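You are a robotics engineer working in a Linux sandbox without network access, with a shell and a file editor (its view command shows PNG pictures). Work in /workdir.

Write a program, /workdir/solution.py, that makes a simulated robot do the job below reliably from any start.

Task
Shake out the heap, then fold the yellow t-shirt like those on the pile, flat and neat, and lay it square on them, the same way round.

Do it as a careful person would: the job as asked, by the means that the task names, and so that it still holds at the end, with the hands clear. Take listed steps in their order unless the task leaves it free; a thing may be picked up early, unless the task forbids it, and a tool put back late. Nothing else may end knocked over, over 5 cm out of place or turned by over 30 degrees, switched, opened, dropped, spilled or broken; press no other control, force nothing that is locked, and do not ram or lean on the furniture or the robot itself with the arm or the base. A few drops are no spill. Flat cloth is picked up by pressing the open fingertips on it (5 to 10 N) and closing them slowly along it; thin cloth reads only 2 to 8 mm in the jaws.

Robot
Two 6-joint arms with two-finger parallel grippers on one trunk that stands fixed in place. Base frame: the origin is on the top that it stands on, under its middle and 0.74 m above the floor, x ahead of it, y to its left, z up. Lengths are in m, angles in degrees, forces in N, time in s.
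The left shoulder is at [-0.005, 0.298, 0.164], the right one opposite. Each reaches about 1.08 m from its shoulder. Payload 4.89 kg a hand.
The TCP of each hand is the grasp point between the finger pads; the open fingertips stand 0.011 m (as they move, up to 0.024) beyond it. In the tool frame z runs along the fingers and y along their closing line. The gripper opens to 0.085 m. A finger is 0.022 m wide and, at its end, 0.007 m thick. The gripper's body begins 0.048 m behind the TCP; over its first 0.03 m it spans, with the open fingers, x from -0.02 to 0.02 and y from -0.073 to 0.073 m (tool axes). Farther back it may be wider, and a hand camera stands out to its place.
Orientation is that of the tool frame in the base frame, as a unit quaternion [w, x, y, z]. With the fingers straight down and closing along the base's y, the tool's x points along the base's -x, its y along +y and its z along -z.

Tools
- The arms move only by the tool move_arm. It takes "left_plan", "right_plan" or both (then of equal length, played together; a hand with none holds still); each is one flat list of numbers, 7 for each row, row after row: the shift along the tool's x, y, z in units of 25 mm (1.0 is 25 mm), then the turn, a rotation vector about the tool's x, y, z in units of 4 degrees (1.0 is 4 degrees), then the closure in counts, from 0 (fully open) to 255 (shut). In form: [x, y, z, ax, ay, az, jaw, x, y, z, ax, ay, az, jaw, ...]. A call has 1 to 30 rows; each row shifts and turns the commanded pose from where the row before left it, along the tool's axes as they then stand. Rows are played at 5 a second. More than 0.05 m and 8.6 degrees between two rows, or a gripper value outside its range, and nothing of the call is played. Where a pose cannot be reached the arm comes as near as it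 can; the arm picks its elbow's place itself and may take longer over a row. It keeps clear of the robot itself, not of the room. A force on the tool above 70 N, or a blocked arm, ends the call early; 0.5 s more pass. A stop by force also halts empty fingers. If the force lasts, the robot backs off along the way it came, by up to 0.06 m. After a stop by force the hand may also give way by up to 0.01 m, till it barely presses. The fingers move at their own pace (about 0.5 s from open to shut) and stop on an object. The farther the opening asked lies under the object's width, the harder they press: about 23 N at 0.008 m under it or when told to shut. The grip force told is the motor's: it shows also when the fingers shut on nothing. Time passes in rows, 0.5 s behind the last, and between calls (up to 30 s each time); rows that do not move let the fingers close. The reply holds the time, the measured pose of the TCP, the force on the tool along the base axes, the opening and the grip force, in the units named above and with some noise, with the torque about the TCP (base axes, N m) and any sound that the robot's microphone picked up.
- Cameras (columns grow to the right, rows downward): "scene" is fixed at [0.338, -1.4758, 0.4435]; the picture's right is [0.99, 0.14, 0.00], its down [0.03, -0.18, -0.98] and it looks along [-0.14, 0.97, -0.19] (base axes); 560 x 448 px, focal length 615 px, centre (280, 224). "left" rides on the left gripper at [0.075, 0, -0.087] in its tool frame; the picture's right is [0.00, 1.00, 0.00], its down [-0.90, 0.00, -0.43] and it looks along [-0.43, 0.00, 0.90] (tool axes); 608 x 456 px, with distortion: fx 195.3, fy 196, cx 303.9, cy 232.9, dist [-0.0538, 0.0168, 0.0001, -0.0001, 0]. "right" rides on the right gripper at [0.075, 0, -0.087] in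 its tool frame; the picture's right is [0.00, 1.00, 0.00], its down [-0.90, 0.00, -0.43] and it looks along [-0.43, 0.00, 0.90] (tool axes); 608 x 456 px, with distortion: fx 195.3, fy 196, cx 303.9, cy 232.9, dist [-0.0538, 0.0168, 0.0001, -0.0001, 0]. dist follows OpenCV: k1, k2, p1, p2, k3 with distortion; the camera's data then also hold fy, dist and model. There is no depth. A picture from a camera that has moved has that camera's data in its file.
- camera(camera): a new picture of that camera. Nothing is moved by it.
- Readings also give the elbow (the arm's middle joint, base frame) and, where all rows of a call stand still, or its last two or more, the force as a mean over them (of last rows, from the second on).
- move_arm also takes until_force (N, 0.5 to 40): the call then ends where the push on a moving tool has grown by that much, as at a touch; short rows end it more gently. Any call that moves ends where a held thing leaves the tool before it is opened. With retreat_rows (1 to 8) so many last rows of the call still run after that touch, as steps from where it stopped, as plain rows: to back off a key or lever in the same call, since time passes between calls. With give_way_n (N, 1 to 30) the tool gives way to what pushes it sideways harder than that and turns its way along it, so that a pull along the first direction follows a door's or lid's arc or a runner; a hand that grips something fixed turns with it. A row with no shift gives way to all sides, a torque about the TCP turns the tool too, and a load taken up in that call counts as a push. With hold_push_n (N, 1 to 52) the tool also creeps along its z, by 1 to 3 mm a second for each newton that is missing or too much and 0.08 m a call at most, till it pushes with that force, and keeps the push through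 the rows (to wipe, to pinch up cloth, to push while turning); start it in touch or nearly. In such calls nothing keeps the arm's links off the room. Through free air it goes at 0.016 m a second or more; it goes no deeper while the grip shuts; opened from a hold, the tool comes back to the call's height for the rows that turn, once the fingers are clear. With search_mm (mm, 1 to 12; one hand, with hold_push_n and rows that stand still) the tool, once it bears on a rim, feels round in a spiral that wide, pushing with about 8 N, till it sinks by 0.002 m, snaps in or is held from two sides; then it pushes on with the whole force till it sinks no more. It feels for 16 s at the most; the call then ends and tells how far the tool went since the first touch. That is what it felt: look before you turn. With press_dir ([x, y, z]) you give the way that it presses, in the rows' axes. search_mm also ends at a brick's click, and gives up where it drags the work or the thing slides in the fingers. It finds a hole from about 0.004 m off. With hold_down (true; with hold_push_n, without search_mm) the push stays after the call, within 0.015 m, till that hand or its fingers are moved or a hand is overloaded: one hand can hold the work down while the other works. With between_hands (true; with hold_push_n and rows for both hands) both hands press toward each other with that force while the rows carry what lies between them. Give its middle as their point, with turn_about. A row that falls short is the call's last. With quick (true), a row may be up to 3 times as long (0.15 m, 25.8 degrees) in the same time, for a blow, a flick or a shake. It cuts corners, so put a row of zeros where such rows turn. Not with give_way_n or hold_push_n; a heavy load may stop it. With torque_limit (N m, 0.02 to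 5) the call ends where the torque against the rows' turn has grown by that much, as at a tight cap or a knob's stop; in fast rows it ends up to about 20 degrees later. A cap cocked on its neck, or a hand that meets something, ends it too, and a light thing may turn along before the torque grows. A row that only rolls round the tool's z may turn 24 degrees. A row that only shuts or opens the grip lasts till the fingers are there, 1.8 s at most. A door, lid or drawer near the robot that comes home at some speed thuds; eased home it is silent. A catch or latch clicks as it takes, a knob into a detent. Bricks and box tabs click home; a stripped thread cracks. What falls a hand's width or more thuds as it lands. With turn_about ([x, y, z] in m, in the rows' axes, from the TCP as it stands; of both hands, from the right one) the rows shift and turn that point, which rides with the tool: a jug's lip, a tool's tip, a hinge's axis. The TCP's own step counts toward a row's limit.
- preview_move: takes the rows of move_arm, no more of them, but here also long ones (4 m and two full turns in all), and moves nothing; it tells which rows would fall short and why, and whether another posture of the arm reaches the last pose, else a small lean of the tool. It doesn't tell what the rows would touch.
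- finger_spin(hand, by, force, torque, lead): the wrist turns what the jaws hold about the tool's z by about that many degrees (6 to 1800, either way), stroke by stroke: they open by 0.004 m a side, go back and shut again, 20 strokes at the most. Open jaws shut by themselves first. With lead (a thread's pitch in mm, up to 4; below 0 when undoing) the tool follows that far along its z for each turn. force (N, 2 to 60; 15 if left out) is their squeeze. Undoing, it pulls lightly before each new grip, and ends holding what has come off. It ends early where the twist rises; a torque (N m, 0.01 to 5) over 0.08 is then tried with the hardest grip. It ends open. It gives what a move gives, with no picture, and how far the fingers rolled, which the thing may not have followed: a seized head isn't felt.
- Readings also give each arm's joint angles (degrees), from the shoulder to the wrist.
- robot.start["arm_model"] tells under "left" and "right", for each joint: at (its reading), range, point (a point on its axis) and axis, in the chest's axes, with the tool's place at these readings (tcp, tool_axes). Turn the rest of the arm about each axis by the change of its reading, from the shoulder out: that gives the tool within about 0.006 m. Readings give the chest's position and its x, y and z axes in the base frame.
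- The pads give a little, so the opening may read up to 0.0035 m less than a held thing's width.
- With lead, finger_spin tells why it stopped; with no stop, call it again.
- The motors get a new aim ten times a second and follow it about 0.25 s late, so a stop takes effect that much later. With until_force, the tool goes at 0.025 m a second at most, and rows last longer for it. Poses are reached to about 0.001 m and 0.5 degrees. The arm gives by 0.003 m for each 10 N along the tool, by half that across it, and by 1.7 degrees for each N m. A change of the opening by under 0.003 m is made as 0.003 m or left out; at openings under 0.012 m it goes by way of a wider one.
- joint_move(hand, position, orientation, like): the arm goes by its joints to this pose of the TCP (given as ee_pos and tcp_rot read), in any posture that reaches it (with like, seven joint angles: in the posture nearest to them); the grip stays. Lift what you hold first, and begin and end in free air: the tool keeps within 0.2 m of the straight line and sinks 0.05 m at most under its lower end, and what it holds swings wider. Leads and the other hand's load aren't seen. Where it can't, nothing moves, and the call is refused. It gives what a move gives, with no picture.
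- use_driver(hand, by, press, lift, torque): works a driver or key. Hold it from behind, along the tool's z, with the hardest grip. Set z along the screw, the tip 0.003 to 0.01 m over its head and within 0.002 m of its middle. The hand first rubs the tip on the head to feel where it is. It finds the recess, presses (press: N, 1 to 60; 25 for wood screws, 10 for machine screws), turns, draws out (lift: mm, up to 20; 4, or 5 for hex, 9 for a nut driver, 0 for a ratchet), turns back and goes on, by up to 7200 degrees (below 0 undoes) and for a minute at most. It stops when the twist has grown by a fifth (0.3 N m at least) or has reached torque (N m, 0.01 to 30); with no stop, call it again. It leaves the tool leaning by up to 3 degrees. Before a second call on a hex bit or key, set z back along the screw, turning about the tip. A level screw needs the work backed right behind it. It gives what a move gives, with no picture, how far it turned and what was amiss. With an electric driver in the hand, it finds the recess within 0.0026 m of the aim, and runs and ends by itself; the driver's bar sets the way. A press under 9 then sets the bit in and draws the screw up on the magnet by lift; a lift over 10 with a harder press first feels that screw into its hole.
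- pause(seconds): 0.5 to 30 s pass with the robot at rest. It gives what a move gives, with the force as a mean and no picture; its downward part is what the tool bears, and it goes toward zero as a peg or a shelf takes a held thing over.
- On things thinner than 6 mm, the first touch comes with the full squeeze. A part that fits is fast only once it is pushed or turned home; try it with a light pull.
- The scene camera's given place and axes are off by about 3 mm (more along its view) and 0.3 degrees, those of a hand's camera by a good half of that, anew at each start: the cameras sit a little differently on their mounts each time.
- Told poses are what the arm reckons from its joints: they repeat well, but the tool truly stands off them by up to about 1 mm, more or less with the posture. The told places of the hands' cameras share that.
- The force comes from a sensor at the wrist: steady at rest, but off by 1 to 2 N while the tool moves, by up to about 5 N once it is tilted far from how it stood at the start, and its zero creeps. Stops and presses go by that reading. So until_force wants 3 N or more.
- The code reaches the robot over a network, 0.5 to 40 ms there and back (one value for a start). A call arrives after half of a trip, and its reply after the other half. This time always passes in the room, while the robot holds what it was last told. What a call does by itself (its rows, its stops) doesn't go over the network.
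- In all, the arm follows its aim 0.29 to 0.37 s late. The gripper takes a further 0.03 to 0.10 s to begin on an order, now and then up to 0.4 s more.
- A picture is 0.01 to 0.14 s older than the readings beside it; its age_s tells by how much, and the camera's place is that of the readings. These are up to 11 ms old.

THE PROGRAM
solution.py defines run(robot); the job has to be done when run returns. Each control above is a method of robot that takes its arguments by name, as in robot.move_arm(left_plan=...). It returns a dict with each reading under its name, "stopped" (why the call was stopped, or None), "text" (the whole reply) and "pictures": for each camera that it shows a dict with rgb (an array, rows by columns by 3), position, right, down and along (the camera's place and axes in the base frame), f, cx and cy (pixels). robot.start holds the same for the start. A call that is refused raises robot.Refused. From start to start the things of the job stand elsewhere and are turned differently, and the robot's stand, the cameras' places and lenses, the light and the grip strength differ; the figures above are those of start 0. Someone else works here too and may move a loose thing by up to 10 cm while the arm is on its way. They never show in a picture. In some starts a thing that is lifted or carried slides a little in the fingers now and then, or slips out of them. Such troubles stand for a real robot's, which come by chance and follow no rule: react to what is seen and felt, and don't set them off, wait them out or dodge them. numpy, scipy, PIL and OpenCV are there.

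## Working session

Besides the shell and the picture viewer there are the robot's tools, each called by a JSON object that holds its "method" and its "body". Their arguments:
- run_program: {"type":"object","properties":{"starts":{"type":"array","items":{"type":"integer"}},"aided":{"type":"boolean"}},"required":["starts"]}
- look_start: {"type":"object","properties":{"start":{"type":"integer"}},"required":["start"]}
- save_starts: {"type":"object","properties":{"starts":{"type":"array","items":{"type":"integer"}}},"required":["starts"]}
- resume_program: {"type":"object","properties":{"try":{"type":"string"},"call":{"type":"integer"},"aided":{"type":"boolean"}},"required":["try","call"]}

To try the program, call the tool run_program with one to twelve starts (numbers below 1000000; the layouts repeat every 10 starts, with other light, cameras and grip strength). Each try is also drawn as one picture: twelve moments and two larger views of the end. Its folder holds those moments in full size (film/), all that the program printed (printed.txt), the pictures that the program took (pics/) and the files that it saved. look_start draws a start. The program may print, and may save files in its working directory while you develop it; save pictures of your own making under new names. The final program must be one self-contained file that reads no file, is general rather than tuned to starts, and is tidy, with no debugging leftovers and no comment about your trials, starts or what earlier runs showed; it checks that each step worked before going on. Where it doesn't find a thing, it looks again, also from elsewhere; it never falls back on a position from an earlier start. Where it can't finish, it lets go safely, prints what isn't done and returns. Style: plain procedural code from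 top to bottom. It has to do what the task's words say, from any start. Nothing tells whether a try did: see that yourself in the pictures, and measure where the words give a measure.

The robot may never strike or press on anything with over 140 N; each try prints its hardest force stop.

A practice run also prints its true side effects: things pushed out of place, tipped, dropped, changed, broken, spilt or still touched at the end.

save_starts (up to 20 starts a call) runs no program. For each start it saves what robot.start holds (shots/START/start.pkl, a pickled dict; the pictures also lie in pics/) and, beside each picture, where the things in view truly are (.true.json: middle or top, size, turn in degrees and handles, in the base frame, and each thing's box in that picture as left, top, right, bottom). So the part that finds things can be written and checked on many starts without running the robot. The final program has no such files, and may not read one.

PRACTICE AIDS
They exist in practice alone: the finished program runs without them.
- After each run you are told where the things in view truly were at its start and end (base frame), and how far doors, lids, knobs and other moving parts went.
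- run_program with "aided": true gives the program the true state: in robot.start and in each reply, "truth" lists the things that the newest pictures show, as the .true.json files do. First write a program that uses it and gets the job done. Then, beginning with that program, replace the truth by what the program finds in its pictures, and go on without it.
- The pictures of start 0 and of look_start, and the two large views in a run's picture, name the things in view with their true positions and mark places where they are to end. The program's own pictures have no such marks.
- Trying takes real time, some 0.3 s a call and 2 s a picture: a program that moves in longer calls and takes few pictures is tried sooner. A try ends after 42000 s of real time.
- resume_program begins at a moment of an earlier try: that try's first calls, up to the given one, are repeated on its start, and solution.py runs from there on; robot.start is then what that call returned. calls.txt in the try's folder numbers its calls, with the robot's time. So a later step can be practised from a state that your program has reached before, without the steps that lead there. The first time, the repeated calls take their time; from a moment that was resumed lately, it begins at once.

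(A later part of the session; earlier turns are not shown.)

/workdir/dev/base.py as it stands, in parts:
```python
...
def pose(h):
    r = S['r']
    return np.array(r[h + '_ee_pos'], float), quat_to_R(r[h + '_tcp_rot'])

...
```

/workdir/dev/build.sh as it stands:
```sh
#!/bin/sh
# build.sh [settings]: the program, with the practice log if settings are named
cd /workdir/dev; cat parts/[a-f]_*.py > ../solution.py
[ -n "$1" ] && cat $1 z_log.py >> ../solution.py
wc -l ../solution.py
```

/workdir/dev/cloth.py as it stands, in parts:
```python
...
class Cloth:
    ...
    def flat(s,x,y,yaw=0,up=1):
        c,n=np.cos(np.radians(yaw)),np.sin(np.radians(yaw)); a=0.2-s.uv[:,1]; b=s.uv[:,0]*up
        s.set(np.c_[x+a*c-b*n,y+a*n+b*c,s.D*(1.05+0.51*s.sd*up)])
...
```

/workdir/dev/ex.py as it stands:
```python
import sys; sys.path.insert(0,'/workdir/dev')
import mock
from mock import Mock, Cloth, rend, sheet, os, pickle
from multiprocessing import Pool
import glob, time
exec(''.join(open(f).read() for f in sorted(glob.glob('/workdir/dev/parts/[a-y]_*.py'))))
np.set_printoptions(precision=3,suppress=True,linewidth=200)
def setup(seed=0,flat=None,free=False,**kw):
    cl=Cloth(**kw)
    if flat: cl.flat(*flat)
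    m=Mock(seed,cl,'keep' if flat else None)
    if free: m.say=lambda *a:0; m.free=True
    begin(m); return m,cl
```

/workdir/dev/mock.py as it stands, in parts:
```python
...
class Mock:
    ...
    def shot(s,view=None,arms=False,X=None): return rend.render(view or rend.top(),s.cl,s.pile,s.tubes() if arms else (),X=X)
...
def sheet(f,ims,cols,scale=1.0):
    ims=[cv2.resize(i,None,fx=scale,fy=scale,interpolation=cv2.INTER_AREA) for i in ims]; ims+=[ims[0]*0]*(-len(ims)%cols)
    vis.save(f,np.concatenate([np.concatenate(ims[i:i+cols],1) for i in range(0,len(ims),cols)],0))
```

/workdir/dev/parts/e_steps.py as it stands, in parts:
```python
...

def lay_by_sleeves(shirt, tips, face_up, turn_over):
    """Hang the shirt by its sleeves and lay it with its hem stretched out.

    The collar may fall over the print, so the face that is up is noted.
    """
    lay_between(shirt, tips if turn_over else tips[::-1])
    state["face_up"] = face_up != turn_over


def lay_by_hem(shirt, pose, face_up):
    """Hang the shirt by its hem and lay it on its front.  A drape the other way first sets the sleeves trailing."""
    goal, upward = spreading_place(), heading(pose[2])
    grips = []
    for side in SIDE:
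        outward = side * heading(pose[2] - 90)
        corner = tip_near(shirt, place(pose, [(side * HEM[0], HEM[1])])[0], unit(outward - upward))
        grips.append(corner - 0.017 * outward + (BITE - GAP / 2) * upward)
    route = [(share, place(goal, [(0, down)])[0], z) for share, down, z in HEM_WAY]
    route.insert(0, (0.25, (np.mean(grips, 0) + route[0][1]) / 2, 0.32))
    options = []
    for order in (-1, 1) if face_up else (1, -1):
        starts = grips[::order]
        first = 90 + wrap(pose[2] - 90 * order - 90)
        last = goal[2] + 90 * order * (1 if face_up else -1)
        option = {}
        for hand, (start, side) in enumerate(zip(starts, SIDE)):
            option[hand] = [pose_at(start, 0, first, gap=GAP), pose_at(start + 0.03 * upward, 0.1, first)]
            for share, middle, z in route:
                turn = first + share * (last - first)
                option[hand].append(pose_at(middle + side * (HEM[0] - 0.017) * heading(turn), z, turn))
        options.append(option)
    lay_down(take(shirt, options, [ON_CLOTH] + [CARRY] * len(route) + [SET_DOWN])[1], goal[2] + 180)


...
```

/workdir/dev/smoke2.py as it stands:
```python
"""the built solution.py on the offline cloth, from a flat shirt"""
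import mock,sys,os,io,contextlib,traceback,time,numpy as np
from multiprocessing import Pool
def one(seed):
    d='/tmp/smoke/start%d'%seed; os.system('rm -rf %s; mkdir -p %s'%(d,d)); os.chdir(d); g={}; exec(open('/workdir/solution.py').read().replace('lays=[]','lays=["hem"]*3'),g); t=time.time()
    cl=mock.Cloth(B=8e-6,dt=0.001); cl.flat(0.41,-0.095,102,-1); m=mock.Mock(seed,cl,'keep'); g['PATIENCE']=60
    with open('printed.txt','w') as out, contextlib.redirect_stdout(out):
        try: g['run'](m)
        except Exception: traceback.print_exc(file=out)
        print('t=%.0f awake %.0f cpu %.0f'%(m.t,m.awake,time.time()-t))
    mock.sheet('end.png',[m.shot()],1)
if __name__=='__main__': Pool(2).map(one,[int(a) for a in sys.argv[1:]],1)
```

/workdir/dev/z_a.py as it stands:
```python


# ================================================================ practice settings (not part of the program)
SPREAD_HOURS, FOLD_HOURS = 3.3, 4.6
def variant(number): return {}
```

View /workdir/runs/015_start23/film.png

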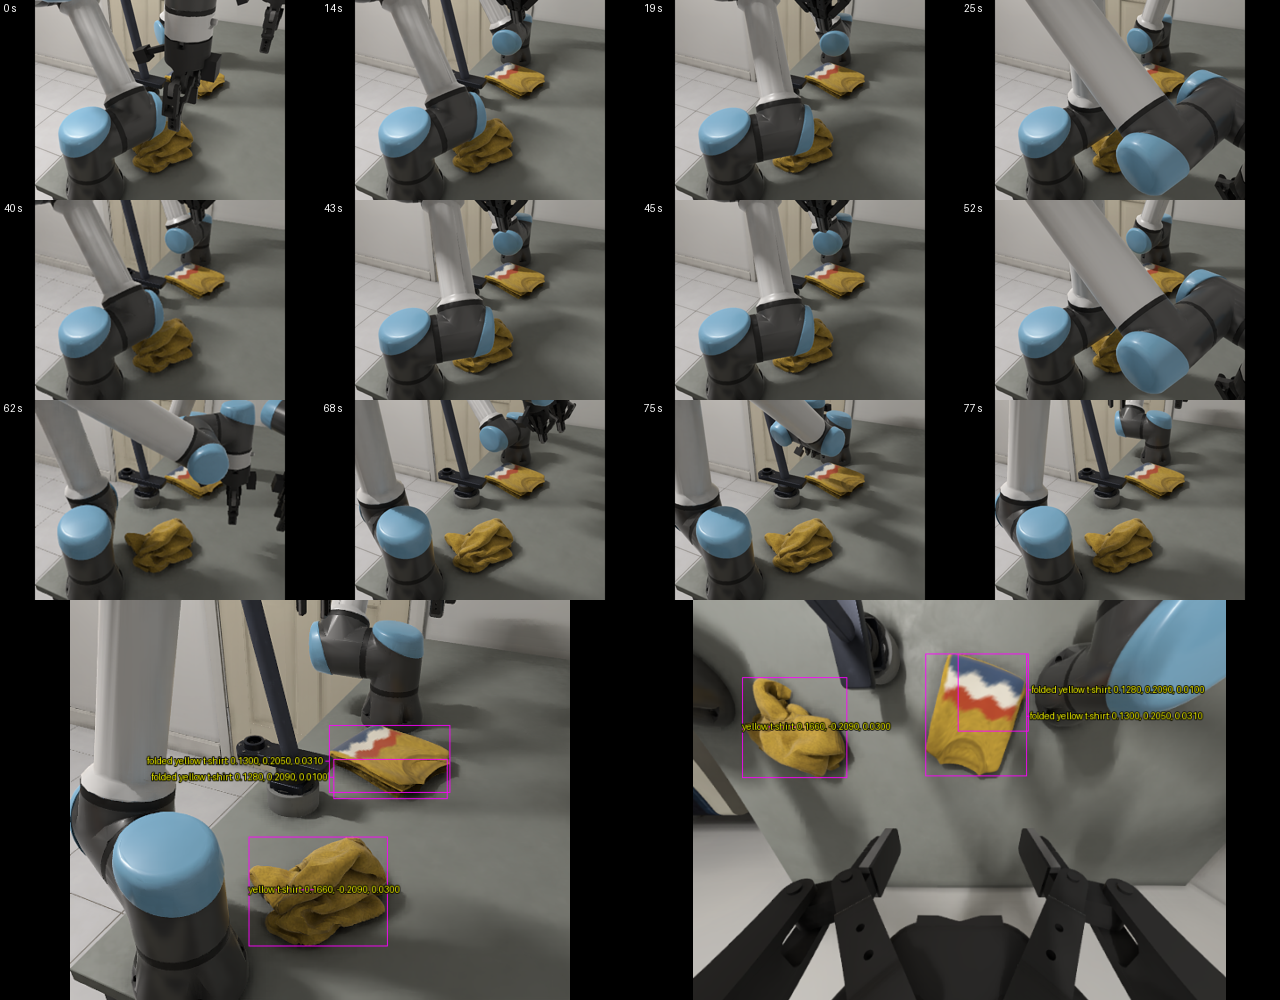

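```bash
cd /workdir/dev; ./build.sh z_a.py; (timeout 560 python smoke2.py 3 4); for i in 3 4; do echo "-- $i"; cat /tmp/smoke/start$i/printed.txt | cut -c1-160; grep -v " F \[\|truth" /tmp/smoke/start$i/trace.txt | cut -c1-330; done
```

```text
1246 ../solution.py
-- 3
{}
Not done: the shirt is not spread out, not folded and not on the pile
t=95 awake 53 cpu 56
   2.0     1 #2      pile {'heading': -8.616, 'back': [0.024, 0.215], 'length': 0.207, 'width': 0.171, 'centre': [0.127, 0.199], 'ragged': 0.0, 'fill': 0.965}
   4.0     1 #4      flat [  0.371   0.107 101.732] area 0.1366 3
   4.0     1 #4   >> fold_over [[0.187, -0.056], [0.329, -0.312]] [[0.455, -0.013], [0.399, -0.301]] 40.0
  19.9     9 #20     strip {'heading': 98.129, 'back': [0.479, -0.304], 'length': 0.41, 'width': 0.233, 'centre': [0.45, -0.101], 'ragged': 0.064, 'fill': 0.997} False
  19.9     9 #20     one side [  0.354   0.096 102.983]
  19.9     9 #20     flat None area 0.0950 3
  19.9     9 #20  >> fold_over [[0.59, 0.027], [0.564, -0.265]] [[0.327, -0.035], [0.482, -0.284]] 40.0
  35.9    18 #36     strip {'heading': 102.907, 'back': [0.465, -0.306], 'length': 0.398, 'width': 0.14, 'centre': [0.421, -0.112], 'ragged': 0.013, 'fill': 0.951} False
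  35.9    18 #36     one side None
  35.9    18 #36     flat None area 0.0530 3
  35.9    19 #36     fit [  0.36   -0.354 277.453   0.111   0.002] 21.8 mm red 0 area 0.0530
  35.9    19 #36     span 0.216
  35.9    19 #36     span 0.416
  35.9    19 #36     span 0.216
  35.9    19 #36  >> draw_out
  54.6    32 #51     span 0.348
  57.4    34 #54  >> draw_out
  73.4    43 #70     span 0.444
  73.4    43 #70  >> lay_between
  94.5    56 #94  end
-- 4
{}
Not done: the shirt is not spread out, not folded and not on the pile
t=116 awake 71 cpu 62
   2.0     1 #2      pile {'heading': 19.822, 'back': [0.055, 0.155], 'length': 0.208, 'width': 0.172, 'centre': [0.153, 0.191], 'ragged': 0.001, 'fill': 0.968}
   4.0     1 #4      flat [  0.369   0.105 101.875] area 0.1375 3
   4.0     1 #4   >> fold_over [[0.185, -0.058], [0.325, -0.314]] [[0.451, -0.015], [0.399, -0.302]] 40.0
  19.9     9 #20     strip {'heading': 97.836, 'back': [0.477, -0.306], 'length': 0.41, 'width': 0.233, 'centre': [0.449, -0.103], 'ragged': 0.064, 'fill': 0.999} False
  19.9     9 #20     one side [  0.351   0.094 103.223]
  19.9     9 #20     flat None area 0.0955 3
  19.9     9 #20  >> fold_over [[0.59, 0.025], [0.564, -0.263]] [[0.323, -0.039], [0.478, -0.284]] 40.0
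  35.9    17 #36     strip {'heading': 102.771, 'back': [0.458, -0.31], 'length': 0.397, 'width': 0.133, 'centre': [0.414, -0.116], 'ragged': 0.031, 'fill': 0.964} False
  35.9    17 #36     one side None
  35.9    17 #36     flat None area 0.0509 3
  35.9    18 #36     fit [ 0.479  0.117 97.694 -0.139  0.   ] 22.8 mm red 0 area 0.0509
  35.9    18 #36     span 0.211
  35.9    18 #36     span 0.411
  35.9    18 #36     span 0.211
  35.9    18 #36  >> draw_out
  56.2    29 #51     span 0.345
  59.0    30 #54  >> draw_out
  75.7    39 #70     span 0.416
  78.5    39 #73  >> draw_out
  94.7    48 #87     span 0.402
  94.7    48 #87  >> lay_between
 115.8    62 #113 end
```

```bash
cd /workdir/dev; cat > /tmp/cmp.py <<'EOF'
import sys; sys.path.insert(0,'/workdir/dev')
import mock,os,glob,numpy as np
from multiprocessing import Pool
def one(parts):
    g={}; exec(''.join(open(f).read() for f in sorted(glob.glob('/workdir/dev/%s/[a-f]_*.py'%parts))),g); S=g['state']
    cl=mock.Cloth(B=8e-6,dt=0.001); cl.flat(0.41,-0.095,102,-1); m=mock.Mock(3,cl,'keep'); g['begin'](m); g['draw_pattern'](); g['find_pile'](); S['pile'].update(width=0.179,length=0.214); S['lays']=['hem']; ims=[]
    for k in range(3):
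        sh=g['find_shirt'](g['WORK_SPOT']); ims.append(m.shot())
        if k==0: pose=g['flat_pose'](sh); g['fold_side'](sh,pose,-1)
        else:
            P=(sh['points']-pose[:2])@np.array([g['heading'](pose[2]-90),-g['heading'](pose[2])]).T; st=(0.035,0.11,0.22,0.3,0.38)
            print(parts,k,'lo',[round(1e3*P[abs(P[:,1]-v)<0.004,0].min()) for v in st],'hi',[round(1e3*P[abs(P[:,1]-v)<0.004,0].max()) for v in st],flush=True)
            if k==1: g['fold_side'](sh,g['one_side_folded'](sh),1)
    return ims
if __name__=='__main__': mock.sheet('/tmp/a.png',sum(Pool(2).map(one,['parts_C','parts']),[]),3,0.7)
EOF
python /tmp/cmp.py
```

```text
multiprocessing.pool.RemoteTraceback: 
"""
Traceback (most recent call last):
  File "/tmp/cmp.py", line 9, in one
    if k==0: pose=g['flat_pose'](sh); g['fold_side'](sh,pose,-1)
                                      ~~~~~~~~~~~~~~^^^^^^^^^^^^
  File "<string>", line 992, in fold_side
  File "<string>", line 837, in side_grips
  File "<string>", line 580, in place
TypeError: object of type 'NoneType' has no len()
"""

The above exception was the direct cause of the following exception:

Traceback (most recent call last):
  File "/tmp/cmp.py", line 15, in <module>
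    if __name__=='__main__': mock.sheet('/tmp/a.png',sum(Pool(2).map(one,['parts_C','parts']),[]),3,0.7)
                                                         ~~~~~~~~~~~^^^^^^^^^^^^^^^^^^^^^^^^^
TypeError: object of type 'NoneType' has no len()
```

View /tmp/a.png

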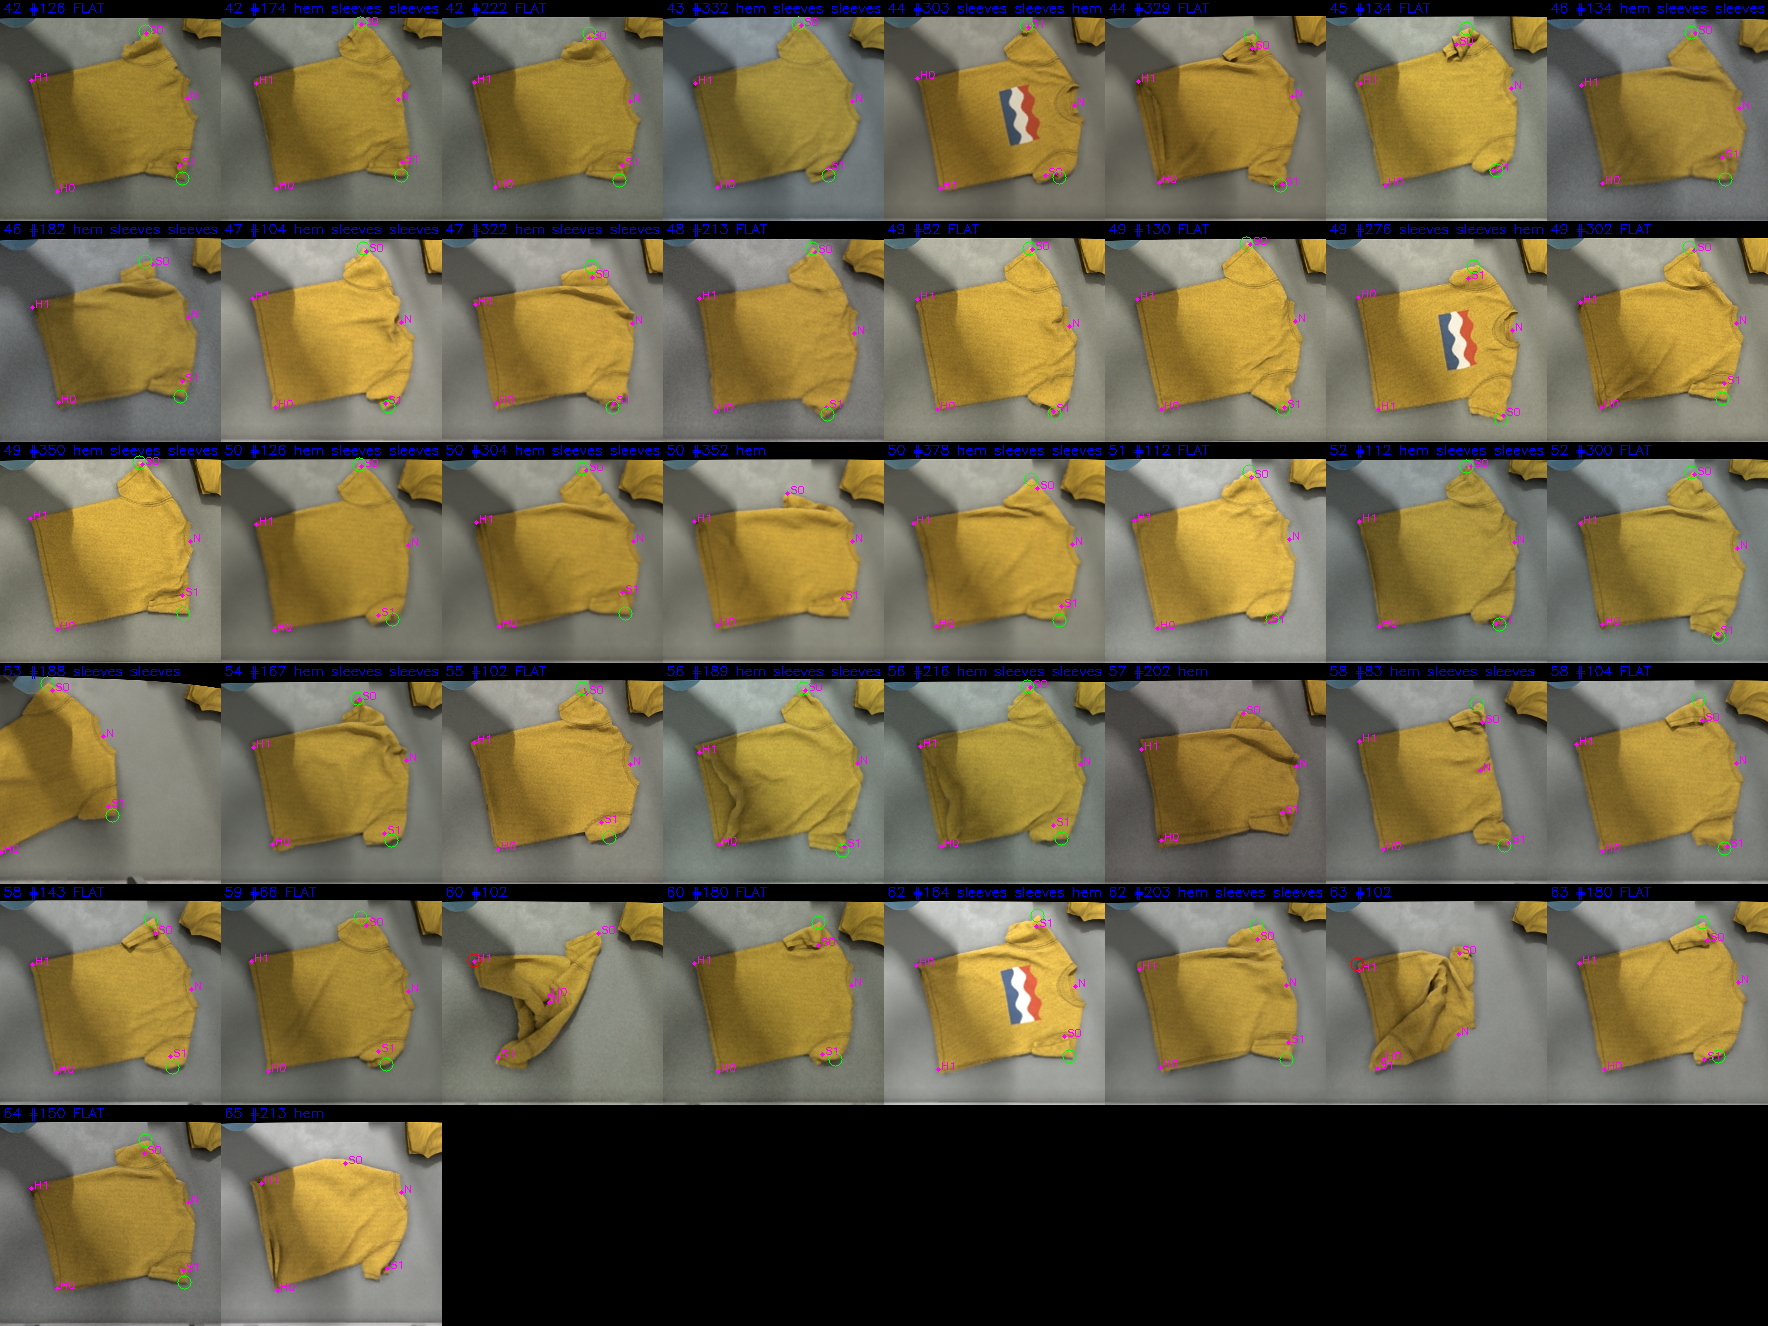

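```bash
cd /workdir/dev; sed -i "s/pose=g\['flat_pose'\](sh);/pose=g['fit_body'](g['refine'](g['spreading_place'](),sh)[0],sh)[0];/" /tmp/cmp.py; python /tmp/cmp.py
```

```text
parts_C 1 lo [-88, -93, -91, -90, -91] hi [96, 217, 142, 143, 142]
parts 1 lo [-70, -77, -78, -89, -90] hi [100, 217, 143, 144, 142]
parts_C 2 lo [-62, -67, -67, -66, -64] hi [53, 62, 72, 85, 89]
parts 2 lo [-51, -55, -64, -65, -63] hi [61, 74, 84, 86, 89]
```

View /tmp/a.png

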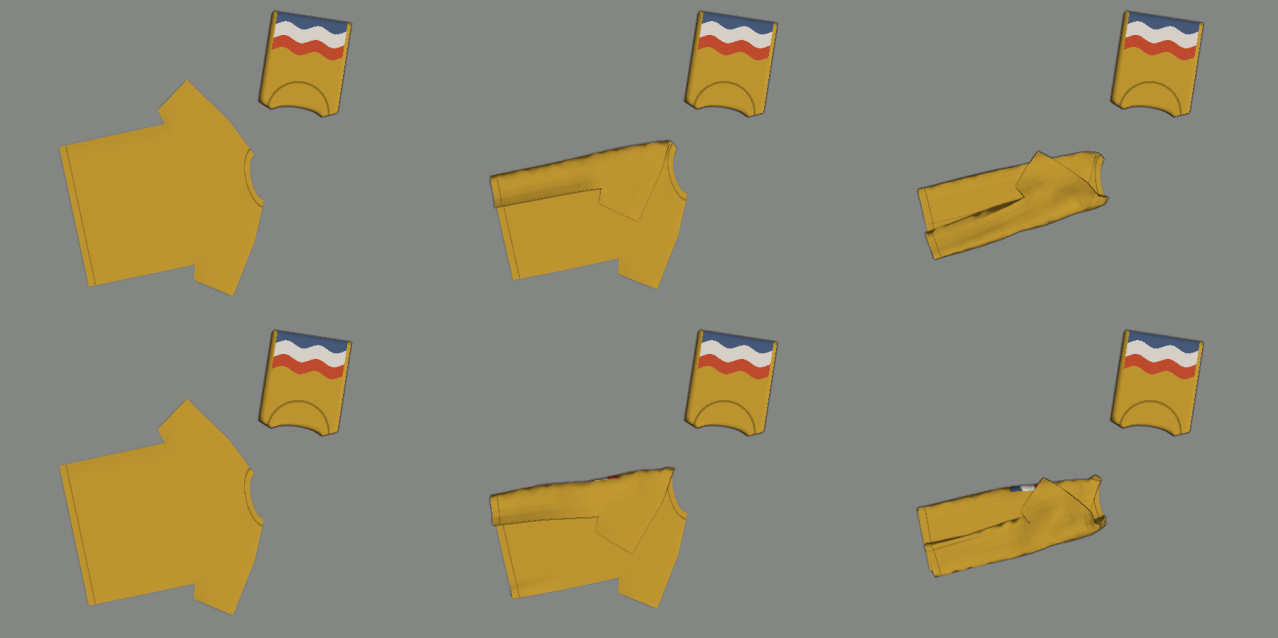

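```bash
cd /workdir/dev; ./build.sh z_a.py; cp -r parts parts_D; grep -n "SPREAD_HOURS, FOLD" ../solution.py
```

```text
1246 ../solution.py
1181:SPREAD_HOURS, FOLD_HOURS = 3.3, 4.6
```

{"method": "run_program", "body": {"starts": [66,67,68,69,70,71,72,73,74,75,76,77], "aided": true}}

```text
start 66: the program ran to its end; ended at 175 s after 141 calls; force stops 0; side effects: none; picture: runs/016_start66/film.png
truly, at the start (base frame, m): yellow t-shirt middle [0.137, -0.201, 0.03], its own corners (two of the hem, then the upper outer ends) [[0.145, -0.272, 0.002], [0.139, -0.217, 0.001], [0.239, -0.165, 0.001], [0.062, -0.261, 0.001]], the middle of its top edge [0.164, -0.114, 0.004], 20% lying open
truly, at the end (base frame, m): yellow t-shirt middle [0.126, 0.208, 0.055], its own corners (two of the hem, then the upper outer ends) [[0.205, 0.24, 0.059], [0.217, 0.187, 0.053], [0.168, 0.242, 0.065], [0.138, 0.259, 0.05]], the middle of its top edge [0.229, 0.198, 0.044], 26% lying open; folded yellow t-shirt middle [0.123, 0.204, 0.031], turned -93.0 degrees; folded yellow t-shirt middle [0.121, 0.205, 0.01], turned -96.0 degrees
{}

start 67: the program ran to its end; ended at 253 s after 203 calls; force stops 0; side effects: none; picture: runs/016_start67/film.png
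truly, at the start (base frame, m): yellow t-shirt middle [0.137, -0.201, 0.03], its own corners (two of the hem, then the upper outer ends) [[0.145, -0.272, 0.002], [0.139, -0.217, 0.001], [0.239, -0.165, 0.001], [0.062, -0.261, 0.001]], the middle of its top edge [0.164, -0.114, 0.004], 20% lying open
truly, at the end (base frame, m): yellow t-shirt middle [0.12, 0.217, 0.055], its own corners (two of the hem, then the upper outer ends) [[0.197, 0.255, 0.051], [0.203, 0.234, 0.062], [0.132, 0.275, 0.066], [0.099, 0.288, 0.06]], the middle of its top edge [0.233, 0.225, 0.043], 26% lying open; folded yellow t-shirt middle [0.122, 0.216, 0.031], turned -76.0 degrees; folded yellow t-shirt middle [0.12, 0.225, 0.01], turned -78.0 degrees
{}

start 68: the program ran to its end; ended at 290 s after 228 calls; force stops 0; side effects: none; picture: runs/016_start68/film.png
truly, at the start (base frame, m): yellow t-shirt middle [0.137, -0.201, 0.03], its own corners (two of the hem, then the upper outer ends) [[0.145, -0.272, 0.002], [0.139, -0.217, 0.001], [0.239, -0.165, 0.001], [0.062, -0.261, 0.001]], the middle of its top edge [0.164, -0.115, 0.004], 20% lying open
truly, at the end (base frame, m): yellow t-shirt middle [0.151, 0.191, 0.055], its own corners (two of the hem, then the upper outer ends) [[0.228, 0.198, 0.069], [0.22, 0.103, 0.056], [0.213, 0.184, 0.047], [0.196, 0.28, 0.052]], the middle of its top edge [0.247, 0.148, 0.045], 28% lying open; folded yellow t-shirt middle [0.148, 0.191, 0.031], turned -111.0 degrees; folded yellow t-shirt middle [0.146, 0.198, 0.01], turned -114.0 degrees
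{}

start 69: the program ran to its end; ended at 218 s after 182 calls; force stops 0; side effects: none; picture: runs/016_start69/film.png
truly, at the start (base frame, m): yellow t-shirt middle [0.137, -0.201, 0.03], its own corners (two of the hem, then the upper outer ends) [[0.145, -0.272, 0.002], [0.139, -0.217, 0.001], [0.239, -0.165, 0.001], [0.062, -0.261, 0.001]], the middle of its top edge [0.164, -0.114, 0.004], 20% lying open
truly, at the end (base frame, m): yellow t-shirt middle [0.119, 0.204, 0.055], its own corners (two of the hem, then the upper outer ends) [[0.188, 0.259, 0.053], [0.213, 0.224, 0.049], [0.149, 0.262, 0.074], [0.136, 0.239, 0.052]], the middle of its top edge [0.226, 0.224, 0.043], 27% lying open; folded yellow t-shirt middle [0.117, 0.197, 0.031], turned -72.0 degrees; folded yellow t-shirt middle [0.115, 0.204, 0.01], turned -75.0 degrees
{}

start 70: the program ran to its end; ended at 242 s after 203 calls; force stops 0; side effects: none; picture: runs/016_start70/film.png
truly, at the start (base frame, m): yellow t-shirt middle [0.166, -0.209, 0.03], its own corners (two of the hem, then the upper outer ends) [[0.203, -0.225, 0.001], [0.151, -0.228, 0.001], [0.053, -0.229, 0.001], [0.206, -0.15, 0.001]], the middle of its top edge [0.147, -0.223, 0.046], 20% lying open; folded yellow t-shirt middle [0.151, 0.176, 0.031], turned -105.0 degrees
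truly, at the end (base frame, m): yellow t-shirt middle [0.146, 0.181, 0.056], its own corners (two of the hem, then the upper outer ends) [[0.228, 0.187, 0.062], [0.205, 0.123, 0.055], [0.208, 0.191, 0.068], [0.186, 0.234, 0.05]], the middle of its top edge [0.248, 0.137, 0.043], 27% lying open; folded yellow t-shirt middle [0.149, 0.177, 0.031], turned -105.0 degrees; folded yellow t-shirt middle [0.147, 0.18, 0.01], turned -108.0 degrees
{}

start 71: the program ran to its end; ended at 313 s after 258 calls; force stops 0; side effects: none; picture: runs/016_start71/film.png
truly, at the start (base frame, m): yellow t-shirt middle [0.166, -0.209, 0.03], its own corners (two of the hem, then the upper outer ends) [[0.203, -0.225, 0.001], [0.151, -0.228, 0.001], [0.053, -0.229, 0.001], [0.206, -0.15, 0.001]], the middle of its top edge [0.147, -0.223, 0.046], 20% lying open
truly, at the end (base frame, m): yellow t-shirt middle [0.106, 0.19, 0.055], its own corners (two of the hem, then the upper outer ends) [[0.178, 0.208, 0.058], [0.189, 0.17, 0.053], [0.166, 0.191, 0.069], [0.151, 0.232, 0.051]], the middle of its top edge [0.22, 0.174, 0.043], 26% lying open; folded yellow t-shirt middle [0.109, 0.188, 0.031], turned -93.0 degrees; folded yellow t-shirt middle [0.108, 0.189, 0.01], turned -95.0 degrees
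{}

start 72: the program ran to its end; ended at 201 s after 164 calls; force stops 0; side effects: none; picture: runs/016_start72/film.png
truly, at the start (base frame, m): yellow t-shirt middle [0.166, -0.209, 0.03], its own corners (two of the hem, then the upper outer ends) [[0.203, -0.225, 0.001], [0.151, -0.228, 0.001], [0.053, -0.229, 0.001], [0.206, -0.15, 0.001]], the middle of its top edge [0.147, -0.223, 0.046], 20% lying open
truly, at the end (base frame, m): yellow t-shirt middle [0.091, 0.187, 0.055], its own corners (two of the hem, then the upper outer ends) [[0.174, 0.203, 0.057], [0.174, 0.142, 0.05], [0.124, 0.207, 0.056], [0.12, 0.211, 0.049]], the middle of its top edge [0.196, 0.172, 0.044], 26% lying open; folded yellow t-shirt middle [0.09, 0.182, 0.031], turned -95.0 degrees; folded yellow t-shirt middle [0.088, 0.181, 0.01], turned -98.0 degrees
{}

start 73: the program ran to its end; ended at 210 s after 177 calls; force stops 0; side effects: none; picture: runs/016_start73/film.png
truly, at the start (base frame, m): yellow t-shirt middle [0.166, -0.209, 0.03], its own corners (two of the hem, then the upper outer ends) [[0.203, -0.225, 0.001], [0.151, -0.228, 0.001], [0.053, -0.229, 0.001], [0.206, -0.15, 0.001]], the middle of its top edge [0.147, -0.223, 0.046], 20% lying open
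truly, at the end (base frame, m): yellow t-shirt middle [0.13, 0.211, 0.055], its own corners (two of the hem, then the upper outer ends) [[0.211, 0.217, 0.058], [0.193, 0.162, 0.05], [0.194, 0.235, 0.068], [0.178, 0.226, 0.05]], the middle of its top edge [0.238, 0.176, 0.043], 27% lying open; folded yellow t-shirt middle [0.13, 0.205, 0.031], turned -107.0 degrees; folded yellow t-shirt middle [0.128, 0.209, 0.01], turned -109.0 degrees
{}

start 74: the program ran to its end; ended at 233 s after 182 calls; force stops 0; side effects: none; picture: runs/016_start74/film.png
truly, at the start (base frame, m): yellow t-shirt middle [0.137, -0.201, 0.03], its own corners (two of the hem, then the upper outer ends) [[0.145, -0.272, 0.002], [0.139, -0.217, 0.001], [0.239, -0.165, 0.001], [0.062, -0.261, 0.001]], the middle of its top edge [0.164, -0.115, 0.004], 20% lying open
truly, at the end (base frame, m): yellow t-shirt middle [0.098, 0.181, 0.055], its own corners (two of the hem, then the upper outer ends) [[0.164, 0.219, 0.051], [0.183, 0.192, 0.059], [0.137, 0.209, 0.067], [0.12, 0.203, 0.049]], the middle of its top edge [0.205, 0.201, 0.043], 26% lying open; folded yellow t-shirt middle [0.099, 0.179, 0.031], turned -77.0 degrees; folded yellow t-shirt middle [0.099, 0.188, 0.01], turned -80.0 degrees
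{}

start 75: the program ran to its end; ended at 262 s after 222 calls; force stops 0; side effects: none; picture: runs/016_start75/film.png
truly, at the start (base frame, m): yellow t-shirt middle [0.166, -0.209, 0.03], its own corners (two of the hem, then the upper outer ends) [[0.203, -0.225, 0.001], [0.151, -0.228, 0.001], [0.053, -0.229, 0.001], [0.206, -0.15, 0.001]], the middle of its top edge [0.147, -0.223, 0.046], 20% lying open
truly, at the end (base frame, m): yellow t-shirt middle [0.122, 0.179, 0.055], its own corners (two of the hem, then the upper outer ends) [[0.196, 0.218, 0.052], [0.218, 0.152, 0.048], [0.183, 0.206, 0.062], [0.141, 0.211, 0.051]], the middle of its top edge [0.233, 0.185, 0.043], 26% lying open; folded yellow t-shirt middle [0.123, 0.176, 0.031], turned -81.0 degrees; folded yellow t-shirt middle [0.122, 0.185, 0.01], turned -83.0 degrees
{}

start 76: the program ran to its end; ended at 353 s after 290 calls; force stops 0; side effects: none; picture: runs/016_start76/film.png
truly, at the start (base frame, m): yellow t-shirt middle [0.137, -0.201, 0.03], its own corners (two of the hem, then the upper outer ends) [[0.145, -0.272, 0.002], [0.139, -0.217, 0.001], [0.239, -0.165, 0.001], [0.062, -0.261, 0.001]], the middle of its top edge [0.164, -0.114, 0.004], 20% lying open
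truly, at the end (base frame, m): yellow t-shirt middle [0.12, 0.208, 0.054], its own corners (two of the hem, then the upper outer ends) [[0.2, 0.243, 0.059], [0.212, 0.175, 0.052], [0.181, 0.228, 0.052], [0.117, 0.295, 0.051]], the middle of its top edge [0.229, 0.189, 0.044], 29% lying open; folded yellow t-shirt middle [0.121, 0.204, 0.031], turned -93.0 degrees; folded yellow t-shirt middle [0.12, 0.204, 0.01], turned -96.0 degrees
{}
A step failed: the shirt slipped out of the right hand

start 77: the program ran to its end; ended at 267 s after 229 calls; force stops 0; side effects: none; picture: runs/016_start77/film.png
truly, at the start (base frame, m): yellow t-shirt middle [0.137, -0.201, 0.03], its own corners (two of the hem, then the upper outer ends) [[0.145, -0.272, 0.002], [0.139, -0.217, 0.001], [0.239, -0.165, 0.001], [0.062, -0.261, 0.001]], the middle of its top edge [0.164, -0.114, 0.004], 20% lying open
truly, at the end (base frame, m): yellow t-shirt middle [0.123, 0.222, 0.055], its own corners (two of the hem, then the upper outer ends) [[0.201, 0.278, 0.05], [0.22, 0.21, 0.054], [0.154, 0.275, 0.066], [0.082, 0.293, 0.057]], the middle of its top edge [0.229, 0.248, 0.045], 27% lying open; folded yellow t-shirt middle [0.12, 0.216, 0.031], turned -76.0 degrees; folded yellow t-shirt middle [0.119, 0.225, 0.01], turned -78.0 degrees
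{}
```

```bash
cd /workdir/dev; cat v9.py; cat t30.py; for r in ../runs/016_start*; do echo -n "${r: -2}: "; grep -h ">> " $r/trace.txt | awk '{printf "%s(%d) ", $5, $1}' | sed 's/lay_between/B/g; s/draw_out/d/g; s/lay_by_hem/HEM/g; s/lay_by_sleeves/SLV/g; s/fold_over/f/g'; tail -1 $r/trace.txt; done; grep -h "TROUBLE" ../runs/016_start*/trace.txt | cut -c1-140
```

```text
"""packets on the pile in the pile's own frame, with the pile's true box"""
from lv import *
from ex import heading,project
ims=[]
def frame(pic,o,yaw,z,res=0.001,half=0.155):
    a=np.arange(-half,half,res); A,B=np.meshgrid(a,a,indexing='ij')
    P=o+A[...,None]*heading(yaw)+B[...,None]*heading(yaw+90)
    u,v=project(pic,np.dstack([P,np.full(A.shape,z)])); im=cv2.remap(pic['rgb'],u,v,cv2.INTER_CUBIC)
    c=int(half/res)
    for m,col in ((0,(0,255,0)),(0.025,(255,0,0)),(-0.025,(255,0,0))):
        cv2.rectangle(im,(c-int((0.0945+m)/res),c-int((0.1145+m)/res)),(c+int((0.0945+m)/res),c+int((0.1145+m)/res)),col,1)
    return im,(lambda p:(int(((p[:2]-o)@heading(yaw+90)+half)/res),int(((p[:2]-o)@heading(yaw)+half)/res)))
if __name__=='__main__':
  for run in sys.argv[1:]:
    fs=logs(run,'*'); ii=[k for k,f in enumerate(fs) if 'x-stack' in f]
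    if not ii: continue
    pile=None; done=False
    for k,f in enumerate(fs):
        if '_look_' not in f: continue
        d=load(f)
        for t in d['truth'] or []:
            if t['name'].startswith('folded') and t['centre'][2]>0.02: pile=t
        if k<ii[0]: last=d
        elif not done:
            done=True
            if not ims:
                im,_=frame(last['pic'],np.array(pile['centre'][:2]),pile['yaw']+90,0.032); ims.append(im)
            im,px=frame(d['pic'],np.array(pile['centre'][:2]),pile['yaw']+90,0.05)
            for p in d['shirt']['corners']+[d['shirt']['neck']]: cv2.circle(im,px(np.array(p)),2,(255,0,255),-1)
            cv2.putText(im,run[-2:],(3,12),0,0.45,(0,0,255)); ims.append(im)
  sheet('/tmp/c.png',ims,4)
from lv import *
from ex import heading
np.set_printoptions(precision=0,suppress=True)
for run in sys.argv[1:]:
    fs=logs(run,'*'); ii=[k for k,f in enumerate(fs) if 'x-stack' in f]
    if not ii: continue
    L=[load(f) for f in fs[:ii[0]] if '_look_' in f]
    pk=[d for d in L if d['pic']['position'][0]>0.3][-1]
    def rect(t):
        c=np.array(t['corners'])[:,:2]; return c
    c=rect(pk['shirt']); print(run[-2:],'table sides',1000*np.linalg.norm(c-np.roll(c,1,0),axis=1),'top',pk['shirt']['top_z'])
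    pile=None
    for f in fs:
        if '_look_' not in f and '_end_' not in f: continue
        d=load(f)
        for t in d['truth'] or []:
            if t['name'].startswith('folded') and t['centre'][2]>0.02: pile=t
        if d['n']>load(fs[ii[0]])['n'] and d['shirt'] and '_look_' in f:
            t=d['shirt']; R=np.array([heading(pile['yaw']+90),heading(pile['yaw']+180)]).T; o=np.array(pile['centre'][:2])
            c=(np.array(t['corners'])[:,:2]-o)@R*1000; c=c[np.argsort(np.arctan2(c[:,1],c[:,0]))]
            print('   #%d'%d['n'],'corners BR FR FL BL',*c,'neck',(np.array(t['neck'][:2])-o)@R*1000,'centre',(np.array(t['centre'][:2])-o)@R*1000,'top',t['top_z'],'hem',*((np.array(t['own_corners'])[:2,:2]-o)@R*1000))
66: d(4) B(27) HEM(51) f(83) f(103) f(122) stack(149)  174.7  3767 #141 end
67: d(3) d(31) B(52) SLV(74) B(74) SLV(74) B(74) HEM(104) HEM(135) f(163) f(182) f(202) stack(227)  252.3  5266 #203 end
68: d(5) d(33) d(52) B(71) HEM(94) SLV(127) B(127) HEM(156) f(188) f(213) f(232) stack(259)  289.8  6174 #228 end
69: d(4) d(29) B(46) SLV(73) B(73) HEM(100) f(130) f(149) f(169) stack(193)  218.0  4629 #182 end
70: d(4) d(31) B(48) SLV(69) B(69) HEM(99) HEM(123) f(151) f(170) f(189) stack(214)  241.5  5118 #203 end
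71: d(5) d(34) B(52) d(76) d(99) d(119) B(136) SLV(163) B(163) HEM(193) f(223) f(243) f(262) stack(287)  312.4  6400 #258 end
72: d(4) d(32) B(49) HEM(72) f(106) f(130) f(150) stack(171)  201.0  4359 #164 end
73: d(4) d(32) d(51) B(67) HEM(89) f(120) f(139) f(157) stack(183)  209.5  4691 #177 end
74: d(4) d(34) B(54) SLV(81) B(81) HEM(106) f(141) f(160) f(181) stack(207)  232.4  5094 #182 end
75: d(5) d(33) B(54) d(75) B(93) SLV(119) B(119) HEM(144) f(174) f(195) f(212) stack(237)  261.4  5530 #222 end
76: d(4) d(30) B(52) d(79) d(104) B(122) d(146) B(172) SLV(199) B(199) HEM(231) f(262) f(282) f(304) stack(326)  352.1  7055 #290 end
77: d(4) d(29) B(51) d(73) B(97) SLV(121) B(121) HEM(145) f(179) f(198) f(217) stack(242)  266.4  5841 #229 end
  74.7  1866 #62  travel TROUBLE there is no clear way for the arms
  74.7  1866 #62  take TROUBLE there is no clear way for the arms
  74.7  1866 #62  lay_between TROUBLE there is no clear way for the arms
  74.7  1866 #62  lay_by_sleeves TROUBLE there is no clear way for the arms
  63.3  1597 #50  lay_down TROUBLE the shirt slipped out of the right hand
  63.3  1597 #50  lay_between TROUBLE the shirt slipped out of the right hand
```

```bash
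cd /workdir/dev; ls; cat v9.py; cat t30.py; ls ../runs | tail -20
```

```text
arm.py
base.py
build.sh
cloth.py
e1.py
e2.py
e3.py
ed1.py
ed2.py
ed3.py
ed4.py
ed5.py
ed6.py
ex.py
exp.py
f1.py
f2.py
f3.py
f4.py
f5.py
fit.npy
full.py
g1.py
g2.py
g5.py
geo.py
geo2.py
geo3.py
geo4.py
jit.py
kin.py
l1.py
l2.py
l3.py
l4.py
l5.py
l6.py
lab.py
lib1.py
lv.py
mock.py
mock0.py
mont.py
p1.py
p2.py
p3.py
parts
parts_B
parts_C
parts_D
piles.npy
pr.py
rend.py
seg.py
sheet1.py
smoke.py
smoke2.py
stage.py
sub.py
t1.py
t10.py
t11.py
t12.py
t13.py
t14.py
t15.py
t16.py
t2.py
t20.py
t21.py
t22.py
t23.py
t24.py
t25.py
t26.py
t27.py
t3.py
t30.py
t31.py
t32.py
t33.py
t34.py
t35.py
t36.py
t37.py
t38.py
t39.py
t4.py
t5.py
t6.py
t7.py
t8.py
t9.py
v2.py
v3.py
v4.py
v5.py
v6.py
v7.py
v8.py
v9.py
vis.py
z_a.py
z_dry.py
z_log.py
z_probe.py
"""packets on the pile in the pile's own frame, with the pile's true box"""
from lv import *
from ex import heading,project
ims=[]
def frame(pic,o,yaw,z,res=0.001,half=0.155):
    a=np.arange(-half,half,res); A,B=np.meshgrid(a,a,indexing='ij')
    P=o+A[...,None]*heading(yaw)+B[...,None]*heading(yaw+90)
    u,v=project(pic,np.dstack([P,np.full(A.shape,z)])); im=cv2.remap(pic['rgb'],u,v,cv2.INTER_CUBIC)
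    c=int(half/res)
    for m,col in ((0,(0,255,0)),(0.025,(255,0,0)),(-0.025,(255,0,0))):
        cv2.rectangle(im,(c-int((0.0945+m)/res),c-int((0.1145+m)/res)),(c+int((0.0945+m)/res),c+int((0.1145+m)/res)),col,1)
    return im,(lambda p:(int(((p[:2]-o)@heading(yaw+90)+half)/res),int(((p[:2]-o)@heading(yaw)+half)/res)))
if __name__=='__main__':
  for run in sys.argv[1:]:
    fs=logs(run,'*'); ii=[k for k,f in enumerate(fs) if 'x-stack' in f]
    if not ii: continue
    pile=None; done=False
    for k,f in enumerate(fs):
        if '_look_' not in f: continue
        d=load(f)
        for t in d['truth'] or []:
            if t['name'].startswith('folded') and t['centre'][2]>0.02: pile=t
        if k<ii[0]: last=d
        elif not done:
            done=True
            if not ims:
                im,_=frame(last['pic'],np.array(pile['centre'][:2]),pile['yaw']+90,0.032); ims.append(im)
            im,px=frame(d['pic'],np.array(pile['centre'][:2]),pile['yaw']+90,0.05)
            for p in d['shirt']['corners']+[d['shirt']['neck']]: cv2.circle(im,px(np.array(p)),2,(255,0,255),-1)
            cv2.putText(im,run[-2:],(3,12),0,0.45,(0,0,255)); ims.append(im)
  sheet('/tmp/c.png',ims,4)
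from lv import *
from ex import heading
np.set_printoptions(precision=0,suppress=True)
for run in sys.argv[1:]:
    fs=logs(run,'*'); ii=[k for k,f in enumerate(fs) if 'x-stack' in f]
    if not ii: continue
    L=[load(f) for f in fs[:ii[0]] if '_look_' in f]
    pk=[d for d in L if d['pic']['position'][0]>0.3][-1]
    def rect(t):
        c=np.array(t['corners'])[:,:2]; return c
    c=rect(pk['shirt']); print(run[-2:],'table sides',1000*np.linalg.norm(c-np.roll(c,1,0),axis=1),'top',pk['shirt']['top_z'])
    pile=None
    for f in fs:
        if '_look_' not in f and '_end_' not in f: continue
        d=load(f)
        for t in d['truth'] or []:
            if t['name'].startswith('folded') and t['centre'][2]>0.02: pile=t
        if d['n']>load(fs[ii[0]])['n'] and d['shirt'] and '_look_' in f:
            t=d['shirt']; R=np.array([heading(pile['yaw']+90),heading(pile['yaw']+180)]).T; o=np.array(pile['centre'][:2])
            c=(np.array(t['corners'])[:,:2]-o)@R*1000; c=c[np.argsort(np.arctan2(c[:,1],c[:,0]))]
            print('   #%d'%d['n'],'corners BR FR FL BL',*c,'neck',(np.array(t['neck'][:2])-o)@R*1000,'centre',(np.array(t['centre'][:2])-o)@R*1000,'top',t['top_z'],'hem',*((np.array(t['own_corners'])[:2,:2]-o)@R*1000))
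015_start22
015_start23
015_start24
015_start25
015_start26
015_start27
015_start28
015_start29
016_start66
016_start67
016_start68
016_start69
016_start70
016_start71
016_start72
016_start73
016_start74
016_start75
016_start76
016_start77
```

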